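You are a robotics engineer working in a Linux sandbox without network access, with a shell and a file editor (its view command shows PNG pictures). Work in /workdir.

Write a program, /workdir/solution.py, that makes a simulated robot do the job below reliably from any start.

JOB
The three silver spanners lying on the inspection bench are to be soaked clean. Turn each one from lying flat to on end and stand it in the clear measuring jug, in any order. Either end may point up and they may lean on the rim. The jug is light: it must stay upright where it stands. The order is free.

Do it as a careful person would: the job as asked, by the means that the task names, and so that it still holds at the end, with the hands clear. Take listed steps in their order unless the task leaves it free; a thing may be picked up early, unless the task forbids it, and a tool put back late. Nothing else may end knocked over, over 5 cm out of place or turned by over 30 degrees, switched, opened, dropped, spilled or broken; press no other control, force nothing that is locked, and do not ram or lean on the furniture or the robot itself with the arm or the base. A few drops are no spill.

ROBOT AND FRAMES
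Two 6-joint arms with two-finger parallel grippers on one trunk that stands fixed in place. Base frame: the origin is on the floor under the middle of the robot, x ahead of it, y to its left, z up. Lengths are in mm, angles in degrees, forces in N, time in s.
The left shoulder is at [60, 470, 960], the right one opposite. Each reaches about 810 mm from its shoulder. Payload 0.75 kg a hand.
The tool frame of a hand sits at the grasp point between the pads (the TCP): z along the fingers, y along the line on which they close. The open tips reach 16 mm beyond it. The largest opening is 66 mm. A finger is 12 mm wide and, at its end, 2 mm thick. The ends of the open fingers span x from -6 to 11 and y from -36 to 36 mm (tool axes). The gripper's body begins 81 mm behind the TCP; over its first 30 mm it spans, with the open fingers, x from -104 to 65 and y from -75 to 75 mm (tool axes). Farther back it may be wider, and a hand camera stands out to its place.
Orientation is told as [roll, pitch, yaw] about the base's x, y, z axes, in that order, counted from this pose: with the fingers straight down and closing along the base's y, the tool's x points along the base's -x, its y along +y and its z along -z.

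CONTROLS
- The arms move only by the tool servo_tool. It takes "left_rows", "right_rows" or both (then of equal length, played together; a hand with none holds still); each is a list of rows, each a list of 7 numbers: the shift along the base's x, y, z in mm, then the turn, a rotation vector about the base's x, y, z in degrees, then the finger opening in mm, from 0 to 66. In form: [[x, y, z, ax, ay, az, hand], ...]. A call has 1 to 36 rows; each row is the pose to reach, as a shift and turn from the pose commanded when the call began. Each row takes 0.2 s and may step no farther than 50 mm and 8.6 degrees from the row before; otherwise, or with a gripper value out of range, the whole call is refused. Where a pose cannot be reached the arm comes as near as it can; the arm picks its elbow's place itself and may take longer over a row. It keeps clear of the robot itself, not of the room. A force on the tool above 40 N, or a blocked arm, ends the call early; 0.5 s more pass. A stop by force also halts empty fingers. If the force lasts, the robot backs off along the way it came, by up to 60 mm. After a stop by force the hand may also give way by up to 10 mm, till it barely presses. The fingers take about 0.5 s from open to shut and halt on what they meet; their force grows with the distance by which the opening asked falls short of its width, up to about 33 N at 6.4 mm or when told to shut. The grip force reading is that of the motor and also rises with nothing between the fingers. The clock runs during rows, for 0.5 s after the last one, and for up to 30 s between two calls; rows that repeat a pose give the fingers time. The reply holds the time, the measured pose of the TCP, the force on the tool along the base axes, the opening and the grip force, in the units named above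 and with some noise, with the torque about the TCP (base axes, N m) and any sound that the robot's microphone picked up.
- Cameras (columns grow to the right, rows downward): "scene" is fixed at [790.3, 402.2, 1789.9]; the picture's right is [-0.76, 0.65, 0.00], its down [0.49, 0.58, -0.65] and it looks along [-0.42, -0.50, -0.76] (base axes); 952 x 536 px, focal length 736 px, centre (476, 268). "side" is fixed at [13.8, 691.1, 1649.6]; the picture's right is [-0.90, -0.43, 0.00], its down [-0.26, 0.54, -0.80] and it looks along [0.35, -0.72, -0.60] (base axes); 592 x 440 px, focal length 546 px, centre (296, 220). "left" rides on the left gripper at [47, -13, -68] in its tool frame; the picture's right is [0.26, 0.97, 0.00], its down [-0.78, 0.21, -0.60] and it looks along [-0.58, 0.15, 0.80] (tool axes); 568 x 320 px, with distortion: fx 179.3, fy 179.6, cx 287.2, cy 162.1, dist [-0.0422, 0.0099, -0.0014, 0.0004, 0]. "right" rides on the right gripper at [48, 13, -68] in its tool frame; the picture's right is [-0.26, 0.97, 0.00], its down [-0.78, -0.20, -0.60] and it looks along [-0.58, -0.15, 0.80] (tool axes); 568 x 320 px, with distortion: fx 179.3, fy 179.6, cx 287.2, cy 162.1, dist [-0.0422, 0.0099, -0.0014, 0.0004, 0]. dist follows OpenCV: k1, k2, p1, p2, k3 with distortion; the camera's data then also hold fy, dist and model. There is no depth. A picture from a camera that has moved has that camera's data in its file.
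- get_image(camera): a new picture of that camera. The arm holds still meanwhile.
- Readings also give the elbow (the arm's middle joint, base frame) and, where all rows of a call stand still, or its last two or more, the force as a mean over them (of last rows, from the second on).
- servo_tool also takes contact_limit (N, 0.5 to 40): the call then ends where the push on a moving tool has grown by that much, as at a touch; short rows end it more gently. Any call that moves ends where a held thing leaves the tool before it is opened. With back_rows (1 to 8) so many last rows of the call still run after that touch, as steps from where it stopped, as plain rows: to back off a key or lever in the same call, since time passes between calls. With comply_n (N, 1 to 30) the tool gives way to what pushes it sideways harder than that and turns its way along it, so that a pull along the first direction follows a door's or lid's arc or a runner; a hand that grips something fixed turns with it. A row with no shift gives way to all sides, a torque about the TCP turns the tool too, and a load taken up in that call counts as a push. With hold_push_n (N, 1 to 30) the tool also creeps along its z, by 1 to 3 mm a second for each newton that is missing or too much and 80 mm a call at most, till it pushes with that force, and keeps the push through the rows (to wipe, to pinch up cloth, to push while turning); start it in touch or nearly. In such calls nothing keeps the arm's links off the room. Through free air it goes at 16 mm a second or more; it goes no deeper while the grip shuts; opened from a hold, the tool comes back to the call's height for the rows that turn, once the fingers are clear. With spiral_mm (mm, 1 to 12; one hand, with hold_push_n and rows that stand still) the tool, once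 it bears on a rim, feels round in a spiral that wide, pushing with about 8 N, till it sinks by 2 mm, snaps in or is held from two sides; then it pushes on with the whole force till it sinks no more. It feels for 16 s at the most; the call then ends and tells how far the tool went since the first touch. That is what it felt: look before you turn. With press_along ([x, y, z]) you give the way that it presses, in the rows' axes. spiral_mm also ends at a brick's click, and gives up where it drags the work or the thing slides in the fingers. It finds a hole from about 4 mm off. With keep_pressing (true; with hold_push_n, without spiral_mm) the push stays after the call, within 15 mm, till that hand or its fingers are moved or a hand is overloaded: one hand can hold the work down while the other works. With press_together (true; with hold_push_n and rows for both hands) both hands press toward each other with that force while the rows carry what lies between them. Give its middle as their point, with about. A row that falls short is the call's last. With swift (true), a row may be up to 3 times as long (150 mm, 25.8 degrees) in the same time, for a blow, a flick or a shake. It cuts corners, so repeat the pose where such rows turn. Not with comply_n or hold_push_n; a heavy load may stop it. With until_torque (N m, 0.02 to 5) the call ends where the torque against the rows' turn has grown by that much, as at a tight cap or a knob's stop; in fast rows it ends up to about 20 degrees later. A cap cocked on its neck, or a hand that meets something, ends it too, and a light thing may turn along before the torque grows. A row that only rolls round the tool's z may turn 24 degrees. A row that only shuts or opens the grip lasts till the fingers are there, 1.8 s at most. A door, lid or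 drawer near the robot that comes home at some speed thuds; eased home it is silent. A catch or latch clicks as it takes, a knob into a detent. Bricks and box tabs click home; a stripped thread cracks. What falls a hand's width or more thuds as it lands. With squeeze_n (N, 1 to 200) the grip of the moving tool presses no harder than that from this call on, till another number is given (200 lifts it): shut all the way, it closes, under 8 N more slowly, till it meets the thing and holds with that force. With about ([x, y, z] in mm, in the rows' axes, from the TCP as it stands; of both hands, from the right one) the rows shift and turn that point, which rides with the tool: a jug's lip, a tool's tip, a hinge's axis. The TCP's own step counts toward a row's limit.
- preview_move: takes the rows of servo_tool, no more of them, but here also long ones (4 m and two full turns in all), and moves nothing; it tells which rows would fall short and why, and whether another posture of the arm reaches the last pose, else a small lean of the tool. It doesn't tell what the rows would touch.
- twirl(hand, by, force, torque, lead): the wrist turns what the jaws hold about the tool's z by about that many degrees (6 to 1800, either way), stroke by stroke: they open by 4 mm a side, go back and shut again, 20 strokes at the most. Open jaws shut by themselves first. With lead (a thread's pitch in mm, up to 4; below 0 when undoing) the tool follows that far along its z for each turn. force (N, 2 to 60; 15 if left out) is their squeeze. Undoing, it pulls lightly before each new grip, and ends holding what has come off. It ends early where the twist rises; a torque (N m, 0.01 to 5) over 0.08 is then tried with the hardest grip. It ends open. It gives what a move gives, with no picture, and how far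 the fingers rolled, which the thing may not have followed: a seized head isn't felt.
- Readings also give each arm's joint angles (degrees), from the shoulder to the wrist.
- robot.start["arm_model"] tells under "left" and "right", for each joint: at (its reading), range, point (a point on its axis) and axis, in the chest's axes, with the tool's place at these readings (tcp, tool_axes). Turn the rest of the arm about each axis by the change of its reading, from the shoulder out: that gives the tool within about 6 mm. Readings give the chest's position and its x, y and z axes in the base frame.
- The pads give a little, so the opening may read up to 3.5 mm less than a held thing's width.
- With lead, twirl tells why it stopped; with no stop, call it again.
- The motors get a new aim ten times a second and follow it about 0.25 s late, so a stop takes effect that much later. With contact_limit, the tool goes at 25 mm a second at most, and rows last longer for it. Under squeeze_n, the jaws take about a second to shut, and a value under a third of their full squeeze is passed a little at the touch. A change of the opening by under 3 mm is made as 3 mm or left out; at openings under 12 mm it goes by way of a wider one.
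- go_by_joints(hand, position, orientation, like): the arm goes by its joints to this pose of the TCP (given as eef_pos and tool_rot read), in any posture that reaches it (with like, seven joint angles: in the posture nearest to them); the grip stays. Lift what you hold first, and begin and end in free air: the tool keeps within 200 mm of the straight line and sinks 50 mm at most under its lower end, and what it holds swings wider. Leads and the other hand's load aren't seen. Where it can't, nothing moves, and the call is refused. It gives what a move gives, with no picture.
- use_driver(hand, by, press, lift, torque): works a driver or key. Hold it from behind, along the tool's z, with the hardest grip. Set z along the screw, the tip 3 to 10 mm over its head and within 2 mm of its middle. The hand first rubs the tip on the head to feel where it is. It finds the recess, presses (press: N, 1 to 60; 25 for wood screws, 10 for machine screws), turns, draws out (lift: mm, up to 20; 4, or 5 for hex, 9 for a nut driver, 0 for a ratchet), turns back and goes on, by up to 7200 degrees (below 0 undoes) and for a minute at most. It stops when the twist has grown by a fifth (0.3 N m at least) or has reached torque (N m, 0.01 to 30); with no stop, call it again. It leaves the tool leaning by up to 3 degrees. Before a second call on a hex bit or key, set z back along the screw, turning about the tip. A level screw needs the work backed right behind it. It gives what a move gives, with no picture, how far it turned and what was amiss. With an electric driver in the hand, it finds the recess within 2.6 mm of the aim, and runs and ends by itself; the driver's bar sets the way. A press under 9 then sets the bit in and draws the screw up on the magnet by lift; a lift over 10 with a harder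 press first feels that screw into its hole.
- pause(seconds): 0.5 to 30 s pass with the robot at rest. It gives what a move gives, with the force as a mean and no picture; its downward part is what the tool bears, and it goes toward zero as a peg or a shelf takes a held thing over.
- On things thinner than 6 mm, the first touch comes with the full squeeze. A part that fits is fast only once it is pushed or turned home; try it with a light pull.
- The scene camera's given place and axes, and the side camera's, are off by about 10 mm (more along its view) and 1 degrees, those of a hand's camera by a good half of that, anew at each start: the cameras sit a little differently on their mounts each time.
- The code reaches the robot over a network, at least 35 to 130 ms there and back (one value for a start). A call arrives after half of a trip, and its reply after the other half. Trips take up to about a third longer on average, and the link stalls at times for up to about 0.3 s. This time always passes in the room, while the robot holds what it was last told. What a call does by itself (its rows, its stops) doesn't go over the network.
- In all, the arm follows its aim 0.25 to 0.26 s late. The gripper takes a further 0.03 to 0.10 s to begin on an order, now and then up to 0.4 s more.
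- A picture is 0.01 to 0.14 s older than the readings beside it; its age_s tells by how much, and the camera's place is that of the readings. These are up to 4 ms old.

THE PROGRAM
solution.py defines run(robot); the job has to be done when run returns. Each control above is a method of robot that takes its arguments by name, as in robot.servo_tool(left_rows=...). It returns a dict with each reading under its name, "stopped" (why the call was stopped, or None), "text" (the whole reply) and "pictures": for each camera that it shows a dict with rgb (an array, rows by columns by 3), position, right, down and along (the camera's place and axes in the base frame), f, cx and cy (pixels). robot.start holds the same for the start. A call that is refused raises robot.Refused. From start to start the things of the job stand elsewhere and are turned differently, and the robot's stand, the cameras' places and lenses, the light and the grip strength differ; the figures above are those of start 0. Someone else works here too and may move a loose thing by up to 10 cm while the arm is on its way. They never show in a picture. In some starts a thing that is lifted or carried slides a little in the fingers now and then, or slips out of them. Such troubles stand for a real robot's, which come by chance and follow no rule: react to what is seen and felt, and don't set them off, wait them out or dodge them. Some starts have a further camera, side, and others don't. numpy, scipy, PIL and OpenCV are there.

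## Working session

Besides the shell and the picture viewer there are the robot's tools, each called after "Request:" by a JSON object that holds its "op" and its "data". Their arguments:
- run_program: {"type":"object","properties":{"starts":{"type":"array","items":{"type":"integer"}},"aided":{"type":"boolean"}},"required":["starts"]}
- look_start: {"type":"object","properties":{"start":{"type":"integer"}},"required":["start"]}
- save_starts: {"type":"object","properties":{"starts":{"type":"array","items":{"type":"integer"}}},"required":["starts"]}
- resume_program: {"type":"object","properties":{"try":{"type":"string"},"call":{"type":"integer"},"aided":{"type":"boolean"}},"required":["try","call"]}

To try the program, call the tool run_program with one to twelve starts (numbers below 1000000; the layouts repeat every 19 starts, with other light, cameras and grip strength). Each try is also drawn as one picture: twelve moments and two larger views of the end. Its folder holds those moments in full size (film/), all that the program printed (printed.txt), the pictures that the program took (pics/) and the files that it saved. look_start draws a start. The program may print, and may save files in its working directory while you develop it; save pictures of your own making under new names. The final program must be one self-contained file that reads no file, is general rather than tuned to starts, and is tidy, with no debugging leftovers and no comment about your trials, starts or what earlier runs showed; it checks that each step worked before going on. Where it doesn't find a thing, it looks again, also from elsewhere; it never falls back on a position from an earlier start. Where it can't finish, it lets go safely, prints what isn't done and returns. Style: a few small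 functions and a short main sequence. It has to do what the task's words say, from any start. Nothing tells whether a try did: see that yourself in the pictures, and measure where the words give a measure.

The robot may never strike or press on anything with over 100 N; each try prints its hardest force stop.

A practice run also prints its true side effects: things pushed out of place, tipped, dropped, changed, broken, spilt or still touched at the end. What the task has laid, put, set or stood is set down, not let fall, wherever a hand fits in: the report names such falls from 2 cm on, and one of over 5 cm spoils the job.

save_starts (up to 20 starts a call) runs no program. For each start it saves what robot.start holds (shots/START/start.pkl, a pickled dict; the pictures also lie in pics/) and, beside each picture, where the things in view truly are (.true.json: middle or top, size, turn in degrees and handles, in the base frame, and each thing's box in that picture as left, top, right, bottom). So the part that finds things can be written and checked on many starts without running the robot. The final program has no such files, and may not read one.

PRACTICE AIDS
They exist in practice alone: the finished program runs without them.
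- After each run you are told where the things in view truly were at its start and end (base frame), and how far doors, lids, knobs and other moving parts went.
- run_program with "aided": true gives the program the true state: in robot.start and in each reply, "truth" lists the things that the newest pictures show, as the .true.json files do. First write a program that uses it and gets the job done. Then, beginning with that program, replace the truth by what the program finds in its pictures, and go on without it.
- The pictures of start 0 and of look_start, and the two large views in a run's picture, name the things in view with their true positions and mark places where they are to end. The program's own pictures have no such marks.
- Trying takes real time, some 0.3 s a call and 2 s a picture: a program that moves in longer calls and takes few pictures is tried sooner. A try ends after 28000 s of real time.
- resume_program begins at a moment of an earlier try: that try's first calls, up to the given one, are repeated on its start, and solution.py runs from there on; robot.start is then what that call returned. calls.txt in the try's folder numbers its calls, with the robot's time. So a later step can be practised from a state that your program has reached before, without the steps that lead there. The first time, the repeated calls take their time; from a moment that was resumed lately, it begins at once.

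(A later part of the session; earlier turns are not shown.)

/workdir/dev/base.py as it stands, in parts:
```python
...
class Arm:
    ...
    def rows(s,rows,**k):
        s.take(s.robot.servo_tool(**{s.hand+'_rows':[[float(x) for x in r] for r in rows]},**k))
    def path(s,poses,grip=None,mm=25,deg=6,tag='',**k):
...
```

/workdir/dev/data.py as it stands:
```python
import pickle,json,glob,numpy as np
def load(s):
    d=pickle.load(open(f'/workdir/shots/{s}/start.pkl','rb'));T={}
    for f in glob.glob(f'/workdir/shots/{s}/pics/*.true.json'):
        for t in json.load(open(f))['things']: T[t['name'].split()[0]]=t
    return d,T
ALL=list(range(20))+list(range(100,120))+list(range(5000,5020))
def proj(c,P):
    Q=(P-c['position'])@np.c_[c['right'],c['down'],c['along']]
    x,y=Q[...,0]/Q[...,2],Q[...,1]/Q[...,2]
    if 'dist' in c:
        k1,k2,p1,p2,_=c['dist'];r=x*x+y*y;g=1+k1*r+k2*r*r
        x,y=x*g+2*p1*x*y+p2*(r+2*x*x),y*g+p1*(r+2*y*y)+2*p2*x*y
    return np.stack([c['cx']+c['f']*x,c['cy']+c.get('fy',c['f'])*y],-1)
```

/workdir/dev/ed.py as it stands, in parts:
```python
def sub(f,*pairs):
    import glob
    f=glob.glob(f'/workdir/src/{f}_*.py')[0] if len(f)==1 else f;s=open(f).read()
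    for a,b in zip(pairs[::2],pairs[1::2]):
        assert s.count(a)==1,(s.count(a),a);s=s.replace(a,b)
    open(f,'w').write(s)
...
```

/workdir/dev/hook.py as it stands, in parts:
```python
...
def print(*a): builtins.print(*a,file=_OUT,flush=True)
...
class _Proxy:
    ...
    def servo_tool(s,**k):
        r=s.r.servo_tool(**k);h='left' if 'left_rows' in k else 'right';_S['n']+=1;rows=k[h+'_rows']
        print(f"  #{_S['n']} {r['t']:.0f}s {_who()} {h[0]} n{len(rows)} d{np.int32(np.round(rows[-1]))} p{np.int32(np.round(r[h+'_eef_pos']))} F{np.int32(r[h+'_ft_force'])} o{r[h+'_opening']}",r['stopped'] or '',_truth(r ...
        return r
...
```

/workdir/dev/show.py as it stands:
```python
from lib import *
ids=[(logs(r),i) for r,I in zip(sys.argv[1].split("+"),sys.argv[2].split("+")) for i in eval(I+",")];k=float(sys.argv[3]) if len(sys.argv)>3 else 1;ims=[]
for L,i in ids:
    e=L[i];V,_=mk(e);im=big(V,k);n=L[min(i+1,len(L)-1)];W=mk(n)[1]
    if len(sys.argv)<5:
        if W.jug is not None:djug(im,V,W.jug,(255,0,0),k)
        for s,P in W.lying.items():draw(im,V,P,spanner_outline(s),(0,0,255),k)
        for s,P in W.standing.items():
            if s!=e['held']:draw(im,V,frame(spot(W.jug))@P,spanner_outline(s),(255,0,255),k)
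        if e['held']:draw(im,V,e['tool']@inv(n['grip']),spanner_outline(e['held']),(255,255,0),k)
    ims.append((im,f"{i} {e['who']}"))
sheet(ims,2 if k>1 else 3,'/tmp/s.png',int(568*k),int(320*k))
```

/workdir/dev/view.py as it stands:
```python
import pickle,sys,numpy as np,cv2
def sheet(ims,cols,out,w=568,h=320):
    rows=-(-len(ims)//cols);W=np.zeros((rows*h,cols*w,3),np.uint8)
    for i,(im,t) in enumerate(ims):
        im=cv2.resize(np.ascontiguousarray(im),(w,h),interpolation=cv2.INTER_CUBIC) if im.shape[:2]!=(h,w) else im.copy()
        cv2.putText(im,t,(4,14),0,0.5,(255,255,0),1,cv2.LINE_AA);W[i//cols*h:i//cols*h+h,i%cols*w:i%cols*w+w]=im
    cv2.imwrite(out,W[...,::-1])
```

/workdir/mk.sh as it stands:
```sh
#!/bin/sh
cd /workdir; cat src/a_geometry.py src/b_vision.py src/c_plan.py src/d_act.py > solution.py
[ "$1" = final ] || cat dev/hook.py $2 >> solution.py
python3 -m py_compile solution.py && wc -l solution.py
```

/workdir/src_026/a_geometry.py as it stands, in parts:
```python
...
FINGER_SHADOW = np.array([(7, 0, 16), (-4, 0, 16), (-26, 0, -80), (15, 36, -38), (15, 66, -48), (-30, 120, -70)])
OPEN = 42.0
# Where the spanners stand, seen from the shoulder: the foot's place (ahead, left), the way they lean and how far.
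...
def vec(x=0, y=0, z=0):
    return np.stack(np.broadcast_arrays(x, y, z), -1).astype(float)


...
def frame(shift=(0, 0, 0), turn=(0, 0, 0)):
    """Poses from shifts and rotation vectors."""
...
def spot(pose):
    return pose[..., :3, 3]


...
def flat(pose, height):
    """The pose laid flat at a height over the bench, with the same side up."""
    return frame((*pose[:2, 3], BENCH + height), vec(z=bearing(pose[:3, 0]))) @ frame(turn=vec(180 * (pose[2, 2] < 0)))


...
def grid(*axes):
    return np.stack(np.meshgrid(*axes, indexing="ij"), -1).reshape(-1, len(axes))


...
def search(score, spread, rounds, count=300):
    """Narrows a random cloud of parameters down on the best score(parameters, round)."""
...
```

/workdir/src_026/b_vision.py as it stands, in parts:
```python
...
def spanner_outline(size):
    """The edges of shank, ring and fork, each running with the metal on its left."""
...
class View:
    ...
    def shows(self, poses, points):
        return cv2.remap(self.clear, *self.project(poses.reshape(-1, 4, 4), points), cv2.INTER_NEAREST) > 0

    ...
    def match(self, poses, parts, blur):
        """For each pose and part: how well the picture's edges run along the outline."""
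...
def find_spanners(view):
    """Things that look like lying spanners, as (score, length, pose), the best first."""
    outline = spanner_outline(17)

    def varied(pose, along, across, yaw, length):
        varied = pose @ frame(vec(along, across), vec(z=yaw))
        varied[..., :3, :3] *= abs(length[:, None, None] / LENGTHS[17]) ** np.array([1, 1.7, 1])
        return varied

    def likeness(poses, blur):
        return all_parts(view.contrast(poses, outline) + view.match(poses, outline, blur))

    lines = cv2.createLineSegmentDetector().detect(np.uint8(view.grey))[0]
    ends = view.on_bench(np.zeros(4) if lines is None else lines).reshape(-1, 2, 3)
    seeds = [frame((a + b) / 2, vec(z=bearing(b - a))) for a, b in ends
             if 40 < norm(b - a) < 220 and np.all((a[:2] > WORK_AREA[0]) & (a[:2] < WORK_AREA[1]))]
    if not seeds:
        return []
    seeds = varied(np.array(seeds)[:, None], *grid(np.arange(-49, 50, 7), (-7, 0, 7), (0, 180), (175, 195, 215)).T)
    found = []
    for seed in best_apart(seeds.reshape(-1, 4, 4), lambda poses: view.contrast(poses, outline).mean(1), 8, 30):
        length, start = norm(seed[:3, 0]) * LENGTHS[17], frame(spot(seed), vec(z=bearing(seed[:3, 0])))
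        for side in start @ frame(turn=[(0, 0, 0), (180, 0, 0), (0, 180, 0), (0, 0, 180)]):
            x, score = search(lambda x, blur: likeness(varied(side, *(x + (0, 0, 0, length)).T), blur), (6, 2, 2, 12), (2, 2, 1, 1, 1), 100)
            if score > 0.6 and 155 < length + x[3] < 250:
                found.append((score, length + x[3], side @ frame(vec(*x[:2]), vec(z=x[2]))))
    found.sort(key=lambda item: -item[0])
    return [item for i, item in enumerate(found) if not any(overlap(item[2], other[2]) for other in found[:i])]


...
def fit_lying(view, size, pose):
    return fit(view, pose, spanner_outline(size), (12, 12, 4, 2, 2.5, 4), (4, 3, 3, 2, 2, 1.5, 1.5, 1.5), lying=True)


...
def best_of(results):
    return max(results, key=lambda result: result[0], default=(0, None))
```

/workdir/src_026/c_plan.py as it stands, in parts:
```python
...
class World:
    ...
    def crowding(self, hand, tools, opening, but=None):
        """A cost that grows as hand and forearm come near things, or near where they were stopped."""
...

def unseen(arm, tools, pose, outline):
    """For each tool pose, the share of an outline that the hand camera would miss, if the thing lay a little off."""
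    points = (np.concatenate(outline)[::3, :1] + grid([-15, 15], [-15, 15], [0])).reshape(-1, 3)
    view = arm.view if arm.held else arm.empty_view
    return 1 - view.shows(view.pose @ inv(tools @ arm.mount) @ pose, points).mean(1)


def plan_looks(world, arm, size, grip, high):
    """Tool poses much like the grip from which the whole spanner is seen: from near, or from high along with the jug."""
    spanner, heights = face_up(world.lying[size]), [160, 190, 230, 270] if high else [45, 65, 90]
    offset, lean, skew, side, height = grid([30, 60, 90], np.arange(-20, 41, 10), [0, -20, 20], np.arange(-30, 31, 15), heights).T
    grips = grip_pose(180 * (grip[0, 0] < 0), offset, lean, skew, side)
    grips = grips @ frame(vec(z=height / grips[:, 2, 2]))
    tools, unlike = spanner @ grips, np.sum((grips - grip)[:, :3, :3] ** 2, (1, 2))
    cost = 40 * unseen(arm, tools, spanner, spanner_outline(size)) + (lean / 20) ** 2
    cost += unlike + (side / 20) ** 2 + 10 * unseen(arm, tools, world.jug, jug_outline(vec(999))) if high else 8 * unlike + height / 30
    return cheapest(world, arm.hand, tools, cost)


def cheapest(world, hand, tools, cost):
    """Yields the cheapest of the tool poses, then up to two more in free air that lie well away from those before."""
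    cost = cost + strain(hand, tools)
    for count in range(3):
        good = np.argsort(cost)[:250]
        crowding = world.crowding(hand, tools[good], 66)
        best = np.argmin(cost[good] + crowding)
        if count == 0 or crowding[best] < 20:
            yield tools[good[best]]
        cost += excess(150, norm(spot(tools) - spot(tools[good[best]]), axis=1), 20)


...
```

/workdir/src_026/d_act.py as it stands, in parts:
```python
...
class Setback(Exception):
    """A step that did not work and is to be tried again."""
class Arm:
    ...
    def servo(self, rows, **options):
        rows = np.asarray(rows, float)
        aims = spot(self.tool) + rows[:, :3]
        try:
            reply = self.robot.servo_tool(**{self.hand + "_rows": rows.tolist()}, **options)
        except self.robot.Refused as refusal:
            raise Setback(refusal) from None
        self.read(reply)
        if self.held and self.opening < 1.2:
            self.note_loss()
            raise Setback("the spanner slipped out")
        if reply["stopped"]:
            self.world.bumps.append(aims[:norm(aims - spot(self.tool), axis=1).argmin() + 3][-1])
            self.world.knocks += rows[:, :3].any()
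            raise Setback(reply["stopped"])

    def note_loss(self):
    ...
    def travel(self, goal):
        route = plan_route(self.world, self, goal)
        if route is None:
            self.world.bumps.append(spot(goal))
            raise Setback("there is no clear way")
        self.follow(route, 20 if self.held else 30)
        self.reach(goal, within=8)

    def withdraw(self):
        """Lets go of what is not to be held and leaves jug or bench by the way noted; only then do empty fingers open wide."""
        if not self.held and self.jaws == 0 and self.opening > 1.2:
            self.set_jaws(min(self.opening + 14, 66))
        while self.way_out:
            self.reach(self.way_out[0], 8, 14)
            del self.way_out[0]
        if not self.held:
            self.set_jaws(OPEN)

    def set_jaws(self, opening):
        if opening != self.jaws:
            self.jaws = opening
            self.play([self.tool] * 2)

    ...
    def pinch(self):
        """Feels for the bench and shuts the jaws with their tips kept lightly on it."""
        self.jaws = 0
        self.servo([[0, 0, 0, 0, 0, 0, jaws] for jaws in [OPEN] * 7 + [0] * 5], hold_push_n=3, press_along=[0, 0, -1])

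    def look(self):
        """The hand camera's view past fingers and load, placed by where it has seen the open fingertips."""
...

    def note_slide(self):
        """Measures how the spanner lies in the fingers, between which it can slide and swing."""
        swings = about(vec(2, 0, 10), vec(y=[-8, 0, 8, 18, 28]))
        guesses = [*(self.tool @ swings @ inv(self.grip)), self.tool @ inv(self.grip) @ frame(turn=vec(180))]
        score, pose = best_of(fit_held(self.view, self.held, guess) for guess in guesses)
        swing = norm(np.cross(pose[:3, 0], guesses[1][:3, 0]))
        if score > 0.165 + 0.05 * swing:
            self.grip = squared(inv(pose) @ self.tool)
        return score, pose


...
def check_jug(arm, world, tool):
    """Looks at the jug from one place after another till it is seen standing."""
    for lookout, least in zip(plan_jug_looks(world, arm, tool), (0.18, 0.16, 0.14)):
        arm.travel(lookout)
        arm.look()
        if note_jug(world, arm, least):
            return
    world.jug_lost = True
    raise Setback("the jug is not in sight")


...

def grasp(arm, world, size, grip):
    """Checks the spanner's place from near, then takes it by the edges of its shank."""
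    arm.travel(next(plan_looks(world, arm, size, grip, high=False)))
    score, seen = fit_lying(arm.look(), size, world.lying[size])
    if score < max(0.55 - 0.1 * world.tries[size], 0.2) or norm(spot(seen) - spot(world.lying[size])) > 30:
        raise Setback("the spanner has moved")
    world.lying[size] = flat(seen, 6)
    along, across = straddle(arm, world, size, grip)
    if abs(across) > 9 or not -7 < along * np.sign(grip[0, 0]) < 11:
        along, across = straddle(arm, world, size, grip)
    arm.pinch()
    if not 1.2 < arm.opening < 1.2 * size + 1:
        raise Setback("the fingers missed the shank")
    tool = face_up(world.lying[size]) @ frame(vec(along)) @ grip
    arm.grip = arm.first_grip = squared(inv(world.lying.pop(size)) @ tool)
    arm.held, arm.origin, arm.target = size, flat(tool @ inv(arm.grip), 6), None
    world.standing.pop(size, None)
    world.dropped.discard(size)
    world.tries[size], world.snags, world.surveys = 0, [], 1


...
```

```bash
cd /workdir/dev; python3 show.py 026_start7 2,3 1.3; cat lib.py | head -60
```

```text
import sys,time,pickle,glob;sys.path.insert(0,'/workdir/dev')
from view import sheet
exec(''.join(open(f).read() for f in sorted(glob.glob('/workdir/src/*.py'))))
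np.set_printoptions(precision=1,suppress=True,linewidth=200);cv2.setNumThreads(1)
N={13:'thirteen',17:'seventeen',19:'nineteen'}
def logs(r):return pickle.load(open(glob.glob(f'/workdir/runs/{r}*/log.pkl')[0] if '_' not in r else f'/workdir/runs/{r}/log.pkl','rb'))
def mk(e):
    V=View(e['pic']);V.pose=e['pose'];W=World();W.__dict__.update(e['world']);return V,W
def tj(e):
    J=e['truth']['measuring'];return frame(np.array(J['centre'])-15*heading(J['yaw'])-vec(z=72),vec(z=J['yaw']))
def draw(im,V,pose,parts,col,k=1):
    u,v=V.project(pose,np.concatenate(parts)[:,0])
    for a,b in zip(u,v):
        if abs(a)<2000 and abs(b)<2000:cv2.circle(im,(int((a+.5)*k*8-4),int((b+.5)*k*8-4)),5,col,-1,cv2.LINE_AA,3)
def big(V,k):return cv2.resize(V.rgb,None,fx=k,fy=k,interpolation=cv2.INTER_CUBIC)
def djug(im,V,J,col,k=1):draw(im,V,J,jug_outline(spot(inv(J)@V.pose)),col,k)
```

View /tmp/s.png

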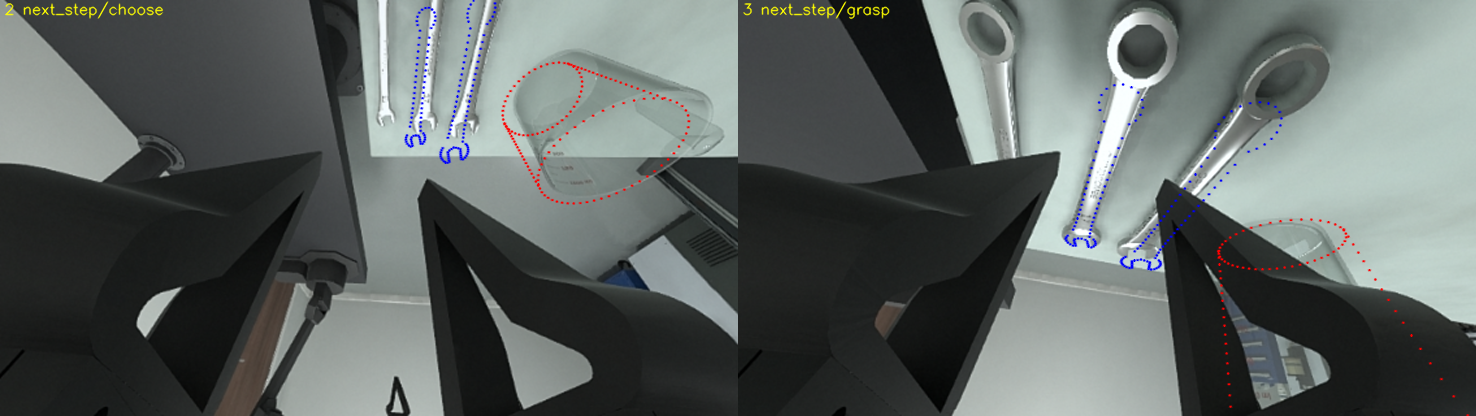

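```bash
cd /workdir; sed -n '60,65p' runs/026_start7/calls.txt | cut -c1-160; sed -n '81,85p' runs/026_start18/calls.txt | cut -c1-160
cat > solution.py <<'E'
def run(robot):
    r=robot.servo_tool(left_rows=[[0,0,0,0,0,0,j] for j in [42]*7+[0]*5],hold_push_n=3,press_along=[0,0,-1])
    print(r['stopped'],r['left_eef_pos'],r['left_ft_force'],r['left_opening'],r['left_finger_force'])
E
```

```text
60 121.9 s servo_tool
61 123.5 s servo_tool
62 123.6 s get_image
63 126.0 s servo_tool
64 127.2 s servo_tool
65 129.7 s servo_tool
81 172.8 s servo_tool
82 172.8 s get_image
83 175.2 s servo_tool
84 176.2 s servo_tool
85 178.6 s servo_tool
```

Request:
{"op": "resume_program", "data": {"try": "026_start7", "call": 62}}

```text
start 7: the program ran to its end; ended at 127 s after 1 calls; force stops 0; side effects: spanner is still touched; picture: runs/028_start7/film.png
truly, at the start (base frame, mm): nineteen millimetre spanner middle [390.0, 150.0, 865.0], turned -90.0 degrees; measuring jug middle [515.0, 110.0, 932.0], turned 0.0 degrees; seventeen millimetre spanner middle [330.0, 150.0, 865.0], turned -90.0 degrees; thirteen millimetre spanner middle [270.0, 150.0, 864.0], turned -90.0 degrees; press lever middle [402.0, 456.0, 1180.0], turned to -0.0 degrees (shut 0.0, open 100.0); press ram middle [360.0, 400.0, 1052.0], slid to -0.0 (shut 0.0, open 60.0); steel end plug middle [500.0, 320.0, 871.0], turned -90.0 degrees; steel end plug middle [510.0, 390.0, 871.0], turned -20.0 degrees; steel end plug middle [495.0, 465.0, 871.0], turned 50.0 degrees
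truly, at the end (base frame, mm): nineteen millimetre spanner middle [390.0, 150.0, 865.0], turned -90.0 degrees; measuring jug middle [513.0, 112.0, 932.0], turned 1.0 degrees; seventeen millimetre spanner middle [331.0, 144.0, 865.0], turned -88.0 degrees; thirteen millimetre spanner middle [269.0, 149.0, 864.0], turned -89.0 degrees; steel end plug middle [500.0, 320.0, 871.0], turned -90.0 degrees; press ram middle [360.0, 400.0, 1052.0], slid to -0.0 (shut 0.0, open 60.0); steel end plug middle [510.0, 390.0, 871.0], turned -20.0 degrees; steel end plug middle [495.0, 465.0, 871.0], turned 50.0 degrees; jaw drawer middle [628.0, 193.0, 723.0], slid to 0.0 (shut 0.0, open 380.0); route card middle [635.0, 365.0, 860.0], turned -4.0 degrees; press lever middle [402.0, 456.0, 1180.0], turned to -0.0 degrees (shut 0.0, open 100.0)
truly, parts that move: press lever turns from 0 (shut) to 100 (open) degrees: -0 at the start, -0 to -0 on the way, -0 at the end; press ram slides from 0 (shut) to 60 (open) mm: -0 at the start, -0 to -0 on the way, -0 at the end; jaw drawer slides from 0 (shut) to 380 (open) mm: 0 at the start, 0 to 0 on the way, 0 at the end; toggle clamp bar turns from -3 (shut) to 100 (open) degrees: 81.1 at the start, 81.1 to 81.1 on the way, 81.1 at the end; toggle clamp link turns from -170 (shut) to 15 (open) degrees: -116.5 at the start, -116.5 to -116.5 on the way, -116.5 at the end; toggle clamp lever turns from -2 (shut) to 85 (open) degrees: 85 at the start, 85 to 85 on the way, 85 at the end
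None [265.0, 195.2, 876.1] [-4.3, 1.4, 8.8] 11.9 33.1
```

Request:
{"op": "resume_program", "data": {"try": "026_start18", "call": 82}}

```text
start 18: the program ran to its end; ended at 175 s after 1 calls; force stops 1, the hardest at 40 N; side effects: none; picture: runs/029_start18/film.png
truly, at the start (base frame, mm): nineteen millimetre spanner middle [390.0, 150.0, 865.0], turned -90.0 degrees; measuring jug middle [515.0, 110.0, 932.0], turned 0.0 degrees; seventeen millimetre spanner middle [330.0, 150.0, 865.0], turned -90.0 degrees; thirteen millimetre spanner middle [270.0, 150.0, 864.0], turned -90.0 degrees; press ram middle [360.0, 400.0, 1052.0], slid to -0.0 (shut 0.0, open 60.0); press lever middle [402.0, 456.0, 1180.0], turned to -0.0 degrees (shut 0.0, open 100.0); steel end plug middle [500.0, 320.0, 871.0], turned -90.0 degrees; steel end plug middle [510.0, 390.0, 871.0], turned -20.0 degrees; steel end plug middle [495.0, 465.0, 871.0], turned 50.0 degrees
truly, at the end (base frame, mm): nineteen millimetre spanner middle [390.0, 150.0, 865.0], turned -90.0 degrees; measuring jug middle [515.0, 110.0, 932.0], turned 0.0 degrees; seventeen millimetre spanner middle [333.0, 149.0, 865.0], turned -90.0 degrees; thirteen millimetre spanner middle [525.0, 104.0, 945.0], turned 156.0 degrees; steel end plug middle [500.0, 320.0, 871.0], turned -90.0 degrees; steel end plug middle [510.0, 390.0, 871.0], turned -20.0 degrees; press ram middle [360.0, 400.0, 1052.0], slid to -0.0 (shut 0.0, open 60.0); steel end plug middle [495.0, 465.0, 871.0], turned 50.0 degrees; jaw drawer middle [628.0, 193.0, 723.0], slid to 0.0 (shut 0.0, open 380.0); route card middle [635.0, 365.0, 860.0], turned -4.0 degrees; press lever middle [402.0, 456.0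, 1180.0], turned to -0.0 degrees (shut 0.0, open 100.0); rubber stamp middle [550.0, 580.0, 899.0], turned -10.0 degrees
truly, parts that move: press ram slides from 0 (shut) to 60 (open) mm: -0 at the start, -0 to -0 on the way, -0 at the end; press lever turns from 0 (shut) to 100 (open) degrees: -0 at the start, -0 to -0 on the way, -0 at the end; jaw drawer slides from 0 (shut) to 380 (open) mm: 0 at the start, 0 to 0 on the way, 0 at the end
stopped in row 8 (left hand): the force on the tool passed its limit at 40 N (the readings are from after the stop); the commanded pose is now the measured one [331.4, 194.2, 875.9] [-1.3, 0.5, -0.6] 35.0 0.0
```

```bash
cd /workdir; cat > solution.py <<'E'
def run(robot):
    def go(rows,**k):
        r=robot.servo_tool(left_rows=rows,**k)
        print(r['t'],(r['stopped'] or '')[:18],r['left_eef_pos'],r['left_ft_force'],r['left_opening'],r['left_finger_force']);return r
    for i in range(4):
        go([[0,0,0,0,0,0,j] for j in [42]*7+[0]*7],hold_push_n=3,press_along=[0,0,-1],squeeze_n=60)
        robot.servo_tool(left_rows=[[0,0,0,0,0,0,42]]*4+[[0,0,z,0,0,0,42] for z in (10,20,20)]+[[(-1)**i*6,0,z,0,0,0,42] for z in (20,16,12,8,4,0,-2)])
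E
```

```text
(no output)
```

Request:
{"op": "resume_program", "data": {"try": "026_start18", "call": 82}}

```text
start 18: the program ran to its end; ended at 201 s after 8 calls; force stops 1, the hardest at 40 N; side effects: none; picture: runs/030_start18/film.png
truly, at the start (base frame, mm): nineteen millimetre spanner middle [390.0, 150.0, 865.0], turned -90.0 degrees; measuring jug middle [515.0, 110.0, 932.0], turned 0.0 degrees; seventeen millimetre spanner middle [330.0, 150.0, 865.0], turned -90.0 degrees; thirteen millimetre spanner middle [270.0, 150.0, 864.0], turned -90.0 degrees; press ram middle [360.0, 400.0, 1052.0], slid to -0.0 (shut 0.0, open 60.0); press lever middle [402.0, 456.0, 1180.0], turned to -0.0 degrees (shut 0.0, open 100.0); steel end plug middle [500.0, 320.0, 871.0], turned -90.0 degrees; steel end plug middle [510.0, 390.0, 871.0], turned -20.0 degrees; steel end plug middle [495.0, 465.0, 871.0], turned 50.0 degrees
truly, at the end (base frame, mm): nineteen millimetre spanner middle [390.0, 150.0, 865.0], turned -90.0 degrees; measuring jug middle [515.0, 110.0, 932.0], turned 0.0 degrees; seventeen millimetre spanner middle [340.0, 144.0, 865.0], turned -90.0 degrees; thirteen millimetre spanner middle [525.0, 104.0, 945.0], turned 156.0 degrees; steel end plug middle [500.0, 320.0, 871.0], turned -90.0 degrees; steel end plug middle [510.0, 390.0, 871.0], turned -20.0 degrees; press ram middle [360.0, 400.0, 1052.0], slid to -0.0 (shut 0.0, open 60.0); steel end plug middle [495.0, 465.0, 871.0], turned 50.0 degrees; jaw drawer middle [628.0, 193.0, 723.0], slid to 0.0 (shut 0.0, open 380.0); route card middle [635.0, 365.0, 860.0], turned -4.0 degrees; press lever middle [402.0, 456.0, 1180.0], turned to -0.0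 degrees (shut 0.0, open 100.0); rubber stamp middle [550.0, 580.0, 899.0], turned -10.0 degrees
truly, parts that move: press ram slides from 0 (shut) to 60 (open) mm: -0 at the start, -0 to -0 on the way, -0 at the end; press lever turns from 0 (shut) to 100 (open) degrees: -0 at the start, -0 to -0 on the way, -0 at the end; jaw drawer slides from 0 (shut) to 380 (open) mm: 0 at the start, 0 to 0 on the way, 0 at the end
175.1 stopped in row 8 ( [331.2, 194.1, 876.0] [-1.8, 0.2, -0.8] 35.0 0.1
183.0  [338.0, 193.0, 875.7] [-0.9, 1.5, 9.1] 16.0 29.1
190.2  [330.1, 192.9, 875.8] [0.5, -0.2, 12.9] 16.0 29.0
197.3  [336.1, 193.2, 875.8] [1.5, 1.9, 14.9] 16.0 29.1
```

```bash
cd /workdir; python3 - <<'E'
import re,glob,collections
D=collections.defaultdict(list)
for f in sorted(glob.glob('runs/02[2-6]*/out.txt')):
    cur=None
    for l in open(f):
        m=re.match(r'plan_pick: (\w+) (\d+) tip\[ *(-?\d+)',l)
        if m:cur=(int(m[2]),int(m[3]))
        m=re.search(r'grasp/pinch.* o([\d.]+)',l)
        if m and 'stopped' not in l:D[cur].append(float(m[1]))
for k in sorted(D):print(k,sorted(D[k]))
E
```

```text
(13, -48) [11.5, 11.5, 11.8, 12.6]
(13, -46) [11.9, 11.9, 11.9, 11.9, 12.0, 13.3, 15.3, 16.3]
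(13, -40) [12.6]
(13, 0) [12.6, 12.6, 12.7]
(13, 28) [12.4, 13.3, 13.3, 13.3, 13.3, 13.4, 13.6, 13.7, 13.7, 13.7, 13.8, 13.8, 13.9, 13.9, 14.0, 14.0, 14.2, 14.2, 14.2, 14.2, 14.2]
(17, -48) [15.8, 16.0, 16.0, 16.2]
(17, -46) [0.0, 16.0, 16.0, 16.0, 16.0, 16.3, 16.3]
(17, -40) [15.6, 16.0]
(17, -24) [16.3]
(17, 0) [17.0]
(17, 21) [17.6, 17.6, 17.8, 17.8, 17.8, 17.8, 17.9, 17.9, 17.9, 18.0, 18.0, 18.2, 18.2, 18.2, 18.2, 18.3, 18.4, 18.5, 18.5, 18.5]
(19, -48) [0.0, 18.0, 18.0, 18.1, 18.2, 18.2]
(19, -46) [18.0, 18.0, 18.0, 18.1, 18.2, 18.2, 18.3, 18.4, 18.4, 18.8]
(19, -40) [0.0, 18.2, 18.2, 18.2, 18.4, 18.4, 18.4, 18.4, 18.4]
(19, -18) [18.4]
(19, -17) [18.6, 18.7, 18.7, 19.4]
(19, 0) [18.7, 18.9, 18.9, 19.0, 19.2, 21.1]
(19, 17) [19.7, 19.8, 19.8, 19.8, 19.8, 19.8, 19.9, 19.9, 20.0, 20.1, 20.1, 20.2, 20.3, 20.3, 20.4, 20.4, 20.5, 20.5, 20.8, 21.1]
(19, 18) [19.9]
(19, 38) [22.3, 22.8]
```

```bash
cd /workdir; cat dev/ed.py; cat > /tmp/e.py <<'E'
import sys;sys.path.insert(0,'/workdir/dev')
from ed import *
sub('b','''            if score > 0.6 and 155 < length + x[3] < 250:
                found.append((score, length + x[3], side @ frame(vec(*x[:2]), vec(z=x[2]))))
''','''            pose, span = side @ frame(vec(*x[:2]), vec(z=x[2])), length + x[3]
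            whole = view.shows(pose, vec([-span / 2 - 25, span / 2 + 25])).all()
            if score > (0.6 if whole else 0.8) and 155 < span < 250:
                found.append((score, span, pose))
''')
sub('c','''def unseen(arm, tools, pose, outline):
    """For each tool pose, the share of an outline that the hand camera would miss, if the thing lay a little off."""
    points = (np.concatenate(outline)[::3, :1] + grid([-15, 15], [-15, 15], [0])).reshape(-1, 3)''',
'''def unseen(arm, tools, pose, outline, off=15):
    """For each tool pose, the share of an outline that the hand camera would miss, if the thing lay a little off."""
    points = (np.concatenate(outline)[::3, :1] + grid([-off, off], [-off, off], [0])).reshape(-1, 3)''',
'''    cost = 40 * unseen(arm, tools, spanner, spanner_outline(size)) + (lean / 20) ** 2
''','''    cost = sum(25 * unseen(arm, tools, spanner, spanner_outline(size), off) for off in (12, 40 if high else 22)) + (lean / 20) ** 2
''')
sub('d','''        if reply["stopped"]:
            self.world.bumps.append(aims[:norm(aims - spot(self.tool), axis=1).argmin() + 3][-1])
            self.world.knocks += rows[:, :3].any()
            raise Setback(reply["stopped"])
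''','''        if reply["stopped"] and rows[:, :3].any():
            self.world.bumps.append(aims[:norm(aims - spot(self.tool), axis=1).argmin() + 3][-1])
            self.world.knocks += 1
        if reply["stopped"]:
            raise Setback(reply["stopped"])
''','''    def note_slide(self):''','''    def look_from(self, lookout):
        """Goes to a place in free air and looks; empty fingers open wide meanwhile."""
        self.travel(lookout)
        jaws = self.jaws
        self.set_jaws(jaws if self.held else WIDEST)
        self.jaws = jaws
        return self.look()

    def note_slide(self):''',
'''        arm.travel(lookout)
        arm.look()
        if note_jug''','''        arm.look_from(lookout)
        if note_jug''',
'''        arm.travel(lookout)
        arm.look()
        note_jug''','''        arm.look_from(lookout)
        note_jug''',
'''def grasp(arm, world, size, grip):
    """Checks the spanner's place from near, then takes it by the edges of its shank."""
    arm.travel(next(plan_looks(world, arm, size, grip, high=False)))
    score, seen = fit_lying(arm.look(), size, world.lying[size])
    if score < max(0.55 - 0.1 * world.tries[size], 0.2) or norm(spot(seen) - spot(world.lying[size])) > 30:
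        raise Setback("the spanner has moved")
    world.lying[size] = flat(seen, 6)
''','''def close_in(arm, world, size, grip):
    """Checks the spanner's place from near."""
    spanner = world.lying[size]
    for lookout in plan_looks(world, arm, size, grip, high=False):
        view = arm.look_from(lookout)
        score, seen = best_of(fit_lying(view, size, guess) for guess in spanner @ frame(vec(y=[0, -14, 14])))
        if score > max(0.55 - 0.1 * world.tries[size], 0.2) and norm(spot(seen) - spot(spanner)) < 34:
            world.lying[size] = flat(seen, 6)
            return
        if world.tries[size] < 2:
            break
    raise Setback("the spanner has moved")


def grasp(arm, world, size, grip):
    """Takes the spanner by the edges of its shank."""
    close_in(arm, world, size, grip)
''','min(self.opening + 14, 66)','min(self.opening + 14, WIDEST)')
sub('c','world.crowding(hand, tools[good], 66)','world.crowding(hand, tools[good], WIDEST)')
sub('a','OPEN = 42.0','OPEN, WIDEST = 42.0, 66.0')
E
python3 /tmp/e.py; ./mk.sh; cat dev/t_detect.py
```

```text
def sub(f,*pairs):
    import glob
    f=glob.glob(f'/workdir/src/{f}_*.py')[0] if len(f)==1 else f;s=open(f).read()
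    for a,b in zip(pairs[::2],pairs[1::2]):
        assert s.count(a)==1,(s.count(a),a);s=s.replace(a,b)
    open(f,'w').write(s)
def func(f,name,new):
    import glob,re
    f=glob.glob(f'/workdir/src/{f}_*.py')[0];s=open(f).read()
    m=re.search(rf'^( *)def {name}\(',s,re.M);ind=m.group(1)
    e=re.search(r'\n+(?= {0,%d}\S)|\n*\Z'%len(ind),s[m.end():])
    open(f,'w').write(s[:m.start()]+new.strip('\n')+s[m.end()+e.start():] if new else s[:m.start()]+s[m.end()+e.end():])
1150 solution.py
import sys,time;sys.path.insert(0,'/workdir/dev')
from data import *
exec(open('/workdir/src/a_geometry.py').read()+open('/workdir/src/b_vision.py').read())
np.set_printoptions(precision=1,suppress=True,linewidth=200)
cv2.setNumThreads(1)
N={13:'thirteen',17:'seventeen',19:'nineteen'}
def one(a):
    s,c=a;d,T=load(s)
    if c=='hand':c='left' if d['left_eef_pos'][1]<400 else 'right'
    V=View(d['pictures'][c]);t=time.time();F=find_spanners(V);t1=time.time();J=[];t2=time.time()
    line=f'{s:5d} {c:5s}'
    for sc,L,P in F[:4]:
        n=min(N,key=lambda n:norm(spot(P)-T[N[n]]['centre']));e=norm(spot(P)-T[N[n]]['centre']);dy=(bearing(P[:3,0])-T[N[n]]['yaw']+180)%360-180
        line+=f" | {sc:.2f} {L:3.0f} "+(f"{n} {e:2.0f} {dy:+3.0f}{'F' if P[2,2]<0 else ' '}" if e<45 else 'xxxxxxxxxx')
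    j=np.array(T['measuring']['centre'])-15*heading(T['measuring']['yaw'])
    line+=' || '+' '.join(f"{sc:.2f}/{norm((spot(P)-j)[:2]):.0f}" for sc,P in J[:3])+f' t{t1-t:.1f},{t2-t1:.1f}'
    return line
if __name__=='__main__':
    from multiprocessing import Pool
    for l in Pool(2).imap(one,[(s,c) for c in sys.argv[1].split(',') for s in ALL[:int(sys.argv[2])]]):print(l)
```

Request:
{"op": "run_program", "data": {"starts": [5,7,200,302,303,304,305,306], "aided": true}}

```text
start 5: the program ran to its end; ended at 471 s after 235 calls; force stops 1, the hardest at 40 N; side effects: none; picture: runs/031_start5/film.png
truly, at the start (base frame, mm): nineteen millimetre spanner middle [417.0, -205.0, 865.0], turned -135.0 degrees; measuring jug middle [477.0, -321.0, 932.0], turned -45.0 degrees; seventeen millimetre spanner middle [375.0, -163.0, 865.0], turned -135.0 degrees; thirteen millimetre spanner middle [332.0, -120.0, 864.0], turned -135.0 degrees
truly, at the end (base frame, mm): nineteen millimetre spanner middle [463.0, -314.0, 959.0], turned -163.0 degrees; measuring jug middle [463.0, -327.0, 932.0], turned -43.0 degrees; seventeen millimetre spanner middle [471.0, -318.0, 951.0], turned 174.0 degrees; thirteen millimetre spanner middle [477.0, -313.0, 946.0], turned 30.0 degrees
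truly, parts that move: press ram slides from 0 (shut) to 60 (open) mm: -0 at the start, -0 to -0 on the way, -0 at the end; press lever turns from 0 (shut) to 100 (open) degrees: -0 at the start, -0 to -0 on the way, -0 at the end; jaw drawer slides from 0 (shut) to 380 (open) mm: 0 at the start, 0 to 0 on the way, 0 at the end

start 7: the program ran to its end; ended at 386 s after 195 calls; force stops 0; side effects: none; picture: runs/031_start7/film.png
truly, at the start (base frame, mm): nineteen millimetre spanner middle [390.0, 150.0, 865.0], turned -90.0 degrees; measuring jug middle [515.0, 110.0, 932.0], turned 0.0 degrees; seventeen millimetre spanner middle [330.0, 150.0, 865.0], turned -90.0 degrees; thirteen millimetre spanner middle [270.0, 150.0, 864.0], turned -90.0 degrees; press lever middle [402.0, 456.0, 1180.0], turned to -0.0 degrees (shut 0.0, open 100.0); press ram middle [360.0, 400.0, 1052.0], slid to -0.0 (shut 0.0, open 60.0); steel end plug middle [500.0, 320.0, 871.0], turned -90.0 degrees; steel end plug middle [510.0, 390.0, 871.0], turned -20.0 degrees; steel end plug middle [495.0, 465.0, 871.0], turned 50.0 degrees
truly, at the end (base frame, mm): nineteen millimetre spanner middle [507.0, 100.0, 958.0], turned 133.0 degrees; measuring jug middle [514.0, 110.0, 932.0], turned 0.0 degrees; seventeen millimetre spanner middle [511.0, 94.0, 951.0], turned 144.0 degrees; thirteen millimetre spanner middle [526.0, 115.0, 945.0], turned 165.0 degrees; press ram middle [360.0, 400.0, 1052.0], slid to -0.0 (shut 0.0, open 60.0); press lever middle [402.0, 456.0, 1180.0], turned to -0.0 degrees (shut 0.0, open 100.0); oil can middle [360.0, 700.0, 953.0], turned -15.0 degrees; steel end plug middle [495.0, 465.0, 871.0], turned 50.0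 degrees
truly, parts that move: press lever turns from 0 (shut) to 100 (open) degrees: -0 at the start, -0 to -0 on the way, -0 at the end; press ram slides from 0 (shut) to 60 (open) mm: -0 at the start, -0 to -0 on the way, -0 at the end; jaw drawer slides from 0 (shut) to 380 (open) mm: 0 at the start, 0 to 0 on the way, 0 at the end

start 200: the program ran to its end; ended at 606 s after 284 calls; force stops 0; side effects: none; picture: runs/031_start200/film.png
truly, at the start (base frame, mm): nineteen millimetre spanner middle [440.0, 50.0, 865.0], turned -90.0 degrees; measuring jug middle [565.0, 10.0, 932.0], turned 0.0 degrees; seventeen millimetre spanner middle [380.0, 50.0, 865.0], turned -90.0 degrees; thirteen millimetre spanner middle [320.0, 50.0, 864.0], turned -90.0 degrees; press ram middle [410.0, 300.0, 1052.0], slid to -0.0 (shut 0.0, open 60.0); press lever middle [452.0, 356.0, 1180.0], turned to -0.0 degrees (shut 0.0, open 100.0); steel end plug middle [550.0, 220.0, 871.0], turned -90.0 degrees
truly, at the end (base frame, mm): nineteen millimetre spanner middle [561.0, 16.0, 962.0], turned 145.0 degrees; measuring jug middle [564.0, 14.0, 932.0], turned -2.0 degrees; seventeen millimetre spanner middle [566.0, 11.0, 954.0], turned 140.0 degrees; thirteen millimetre spanner middle [570.0, 16.0, 940.0], turned 122.0 degrees; press lever middle [452.0, 356.0, 1180.0], turned to -0.0 degrees (shut 0.0, open 100.0); press ram middle [410.0, 300.0, 1052.0], slid to -0.0 (shut 0.0, open 60.0); oil can middle [410.0, 600.0, 953.0], turned -15.0 degrees
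truly, parts that move: press ram slides from 0 (shut) to 60 (open) mm: -0 at the start, -0 to -0 on the way, -0 at the end; press lever turns from 0 (shut) to 100 (open) degrees: -0 at the start, -0 to -0 on the way, -0 at the end; jaw drawer slides from 0 (shut) to 380 (open) mm: 0 at the start, 0 to 0 on the way, 0 at the end; toggle clamp bar turns from -3 (shut) to 100 (open) degrees: 81.1 at the start, 81.1 to 81.1 on the way, 81.1 at the end

start 302: the program ran to its end; ended at 398 s after 193 calls; force stops 0; side effects: none; picture: runs/031_start302/film.png
truly, at the start (base frame, mm): nineteen millimetre spanner middle [440.0, -50.0, 865.0], turned -90.0 degrees; measuring jug middle [565.0, -90.0, 932.0], turned 0.0 degrees; seventeen millimetre spanner middle [380.0, -50.0, 865.0], turned -90.0 degrees; thirteen millimetre spanner middle [320.0, -50.0, 864.0], turned -90.0 degrees; press lever middle [452.0, 256.0, 1180.0], turned to -0.0 degrees (shut 0.0, open 100.0); oil can middle [410.0, 500.0, 953.0], turned -15.0 degrees; press ram middle [410.0, 200.0, 1052.0], slid to -0.0 (shut 0.0, open 60.0); oil pad tin middle [585.0, 510.0, 870.0], turned -90.0 degrees; rubber stamp middle [600.0, 380.0, 899.0], turned -10.0 degrees
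truly, at the end (base frame, mm): nineteen millimetre spanner middle [563.0, -77.0, 960.0], turned 179.0 degrees; measuring jug middle [561.0, -91.0, 932.0], turned 1.0 degrees; seventeen millimetre spanner middle [563.0, -96.0, 951.0], turned 20.0 degrees; thirteen millimetre spanner middle [560.0, -66.0, 946.0], turned 25.0 degrees; oil can middle [410.0, 500.0, 953.0], turned -15.0 degrees; press lever middle [452.0, 256.0, 1180.0], turned to -0.0 degrees (shut 0.0, open 100.0); press ram middle [410.0, 200.0, 1052.0], slid to -0.0 (shut 0.0, open 60.0)
truly, parts that move: press lever turns from 0 (shut) to 100 (open) degrees: -0 at the start, -0 to -0 on the way, -0 at the end; press ram slides from 0 (shut) to 60 (open) mm: -0 at the start, -0 to -0 on the way, -0 at the end; jaw drawer slides from 0 (shut) to 380 (open) mm: 0 at the start, 0 to 0 on the way, 0 at the end

start 303: the program ran to its end; ended at 342 s after 167 calls; force stops 0; side effects: none; picture: runs/031_start303/film.png
truly, at the start (base frame, mm): nineteen millimetre spanner middle [390.0, 150.0, 865.0], turned -90.0 degrees; measuring jug middle [515.0, 110.0, 932.0], turned 0.0 degrees; seventeen millimetre spanner middle [330.0, 150.0, 865.0], turned -90.0 degrees; thirteen millimetre spanner middle [270.0, 150.0, 864.0], turned -90.0 degrees; press lever middle [402.0, 456.0, 1180.0], turned to -0.0 degrees (shut 0.0, open 100.0); press ram middle [360.0, 400.0, 1052.0], slid to -0.0 (shut 0.0, open 60.0); steel end plug middle [500.0, 320.0, 871.0], turned -90.0 degrees; steel end plug middle [510.0, 390.0, 871.0], turned -20.0 degrees; steel end plug middle [495.0, 465.0, 871.0], turned 50.0 degrees
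truly, at the end (base frame, mm): nineteen millimetre spanner middle [503.0, 100.0, 959.0], turned 130.0 degrees; measuring jug middle [514.0, 112.0, 932.0], turned -2.0 degrees; seventeen millimetre spanner middle [518.0, 106.0, 951.0], turned 130.0 degrees; thirteen millimetre spanner middle [496.0, 90.0, 942.0], turned 143.0 degrees; press lever middle [402.0, 456.0, 1180.0], turned to -0.0 degrees (shut 0.0, open 100.0); press ram middle [360.0, 400.0, 1052.0], slid to -0.0 (shut 0.0, open 60.0); oil can middle [360.0, 700.0, 953.0], turned -15.0 degrees; steel end plug middle [495.0, 465.0, 871.0], turned 50.0 degrees
truly, parts that move: press lever turns from 0 (shut) to 100 (open) degrees: -0 at the start, -0 to -0 on the way, -0 at the end; press ram slides from 0 (shut) to 60 (open) mm: -0 at the start, -0 to -0 on the way, -0 at the end; jaw drawer slides from 0 (shut) to 380 (open) mm: 0 at the start, 0 to 0 on the way, 0 at the end; toggle clamp bar turns from -3 (shut) to 100 (open) degrees: 81.1 at the start, 81.1 to 81.1 on the way, 81.1 at the end

start 304: the program ran to its end; ended at 327 s after 170 calls; force stops 0; side effects: none; picture: runs/031_start304/film.png
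truly, at the start (base frame, mm): nineteen millimetre spanner middle [440.0, -50.0, 865.0], turned -90.0 degrees; measuring jug middle [565.0, -90.0, 932.0], turned 0.0 degrees; seventeen millimetre spanner middle [380.0, -50.0, 865.0], turned -90.0 degrees; thirteen millimetre spanner middle [320.0, -50.0, 864.0], turned -90.0 degrees; press lever middle [452.0, 256.0, 1180.0], turned to -0.0 degrees (shut 0.0, open 100.0); oil can middle [410.0, 500.0, 953.0], turned -15.0 degrees; press ram middle [410.0, 200.0, 1052.0], slid to -0.0 (shut 0.0, open 60.0); oil pad tin middle [585.0, 510.0, 870.0], turned -90.0 degrees; rubber stamp middle [600.0, 380.0, 899.0], turned -10.0 degrees; steel end plug middle [545.0, 265.0, 871.0], turned 50.0 degrees
truly, at the end (base frame, mm): nineteen millimetre spanner middle [538.0, -66.0, 976.0], turned 53.0 degrees; measuring jug middle [557.0, -96.0, 932.0], turned 9.0 degrees; seventeen millimetre spanner middle [561.0, -97.0, 952.0], turned 43.0 degrees; thirteen millimetre spanner middle [539.0, -85.0, 940.0], turned 44.0 degrees; oil can middle [410.0, 500.0, 953.0], turned -15.0 degrees; press lever middle [452.0, 256.0, 1180.0], turned to -0.0 degrees (shut 0.0, open 100.0); press ram middle [410.0, 200.0, 1052.0], slid to -0.0 (shut 0.0, open 60.0)
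truly, parts that move: press lever turns from 0 (shut) to 100 (open) degrees: -0 at the start, -0 to -0 on the way, -0 at the end; press ram slides from 0 (shut) to 60 (open) mm: -0 at the start, -0 to -0 on the way, -0 at the end; jaw drawer slides from 0 (shut) to 380 (open) mm: 0 at the start, 0 to 0 on the way, 0 at the end

start 305: the program ran to its end; ended at 321 s after 166 calls; force stops 0; side effects: none; picture: runs/031_start305/film.png
truly, at the start (base frame, mm): nineteen millimetre spanner middle [390.0, 0.0, 865.0], turned -90.0 degrees; measuring jug middle [515.0, -40.0, 932.0], turned 0.0 degrees; seventeen millimetre spanner middle [330.0, 0.0, 865.0], turned -90.0 degrees; thirteen millimetre spanner middle [270.0, 0.0, 864.0], turned -90.0 degrees; press ram middle [360.0, 250.0, 1052.0], slid to -0.0 (shut 0.0, open 60.0); press lever middle [402.0, 306.0, 1180.0], turned to -0.0 degrees (shut 0.0, open 100.0); steel end plug middle [500.0, 170.0, 871.0], turned -90.0 degrees; steel end plug middle [510.0, 240.0, 871.0], turned -20.0 degrees; steel end plug middle [495.0, 315.0, 871.0], turned 50.0 degrees
truly, at the end (base frame, mm): nineteen millimetre spanner middle [505.0, -50.0, 959.0], turned 137.0 degrees; measuring jug middle [514.0, -39.0, 932.0], turned 1.0 degrees; seventeen millimetre spanner middle [507.0, -58.0, 951.0], turned 144.0 degrees; thirteen millimetre spanner middle [514.0, -45.0, 942.0], turned 154.0 degrees; press lever middle [402.0, 306.0, 1180.0], turned to -0.0 degrees (shut 0.0, open 100.0); press ram middle [360.0, 250.0, 1052.0], slid to -0.0 (shut 0.0, open 60.0); oil can middle [360.0, 550.0, 953.0], turned -15.0 degrees
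truly, parts that move: press ram slides from 0 (shut) to 60 (open) mm: -0 at the start, -0 to -0 on the way, -0 at the end; press lever turns from 0 (shut) to 100 (open) degrees: -0 at the start, -0 to -0 on the way, -0 at the end; jaw drawer slides from 0 (shut) to 380 (open) mm: 0 at the start, 0 to 0 on the way, 0 at the end

start 306: the program ran to its end; ended at 308 s after 171 calls; force stops 0; side effects: none; picture: runs/031_start306/film.png
truly, at the start (base frame, mm): nineteen millimetre spanner middle [417.0, -205.0, 865.0], turned -135.0 degrees; measuring jug middle [477.0, -321.0, 932.0], turned -45.0 degrees; seventeen millimetre spanner middle [375.0, -163.0, 865.0], turned -135.0 degrees; thirteen millimetre spanner middle [332.0, -120.0, 864.0], turned -135.0 degrees
truly, at the end (base frame, mm): nineteen millimetre spanner middle [476.0, -309.0, 958.0], turned -164.0 degrees; measuring jug middle [473.0, -324.0, 932.0], turned -46.0 degrees; seventeen millimetre spanner middle [486.0, -325.0, 953.0], turned 18.0 degrees; thirteen millimetre spanner middle [477.0, -286.0, 947.0], turned 51.0 degrees
truly, parts that move: press ram slides from 0 (shut) to 60 (open) mm: -0 at the start, -0 to -0 on the way, -0 at the end; press lever turns from 0 (shut) to 100 (open) degrees: -0 at the start, -0 to -0 on the way, -0 at the end; jaw drawer slides from 0 (shut) to 380 (open) mm: 0 at the start, 0 to 0 on the way, 0 at the end
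```

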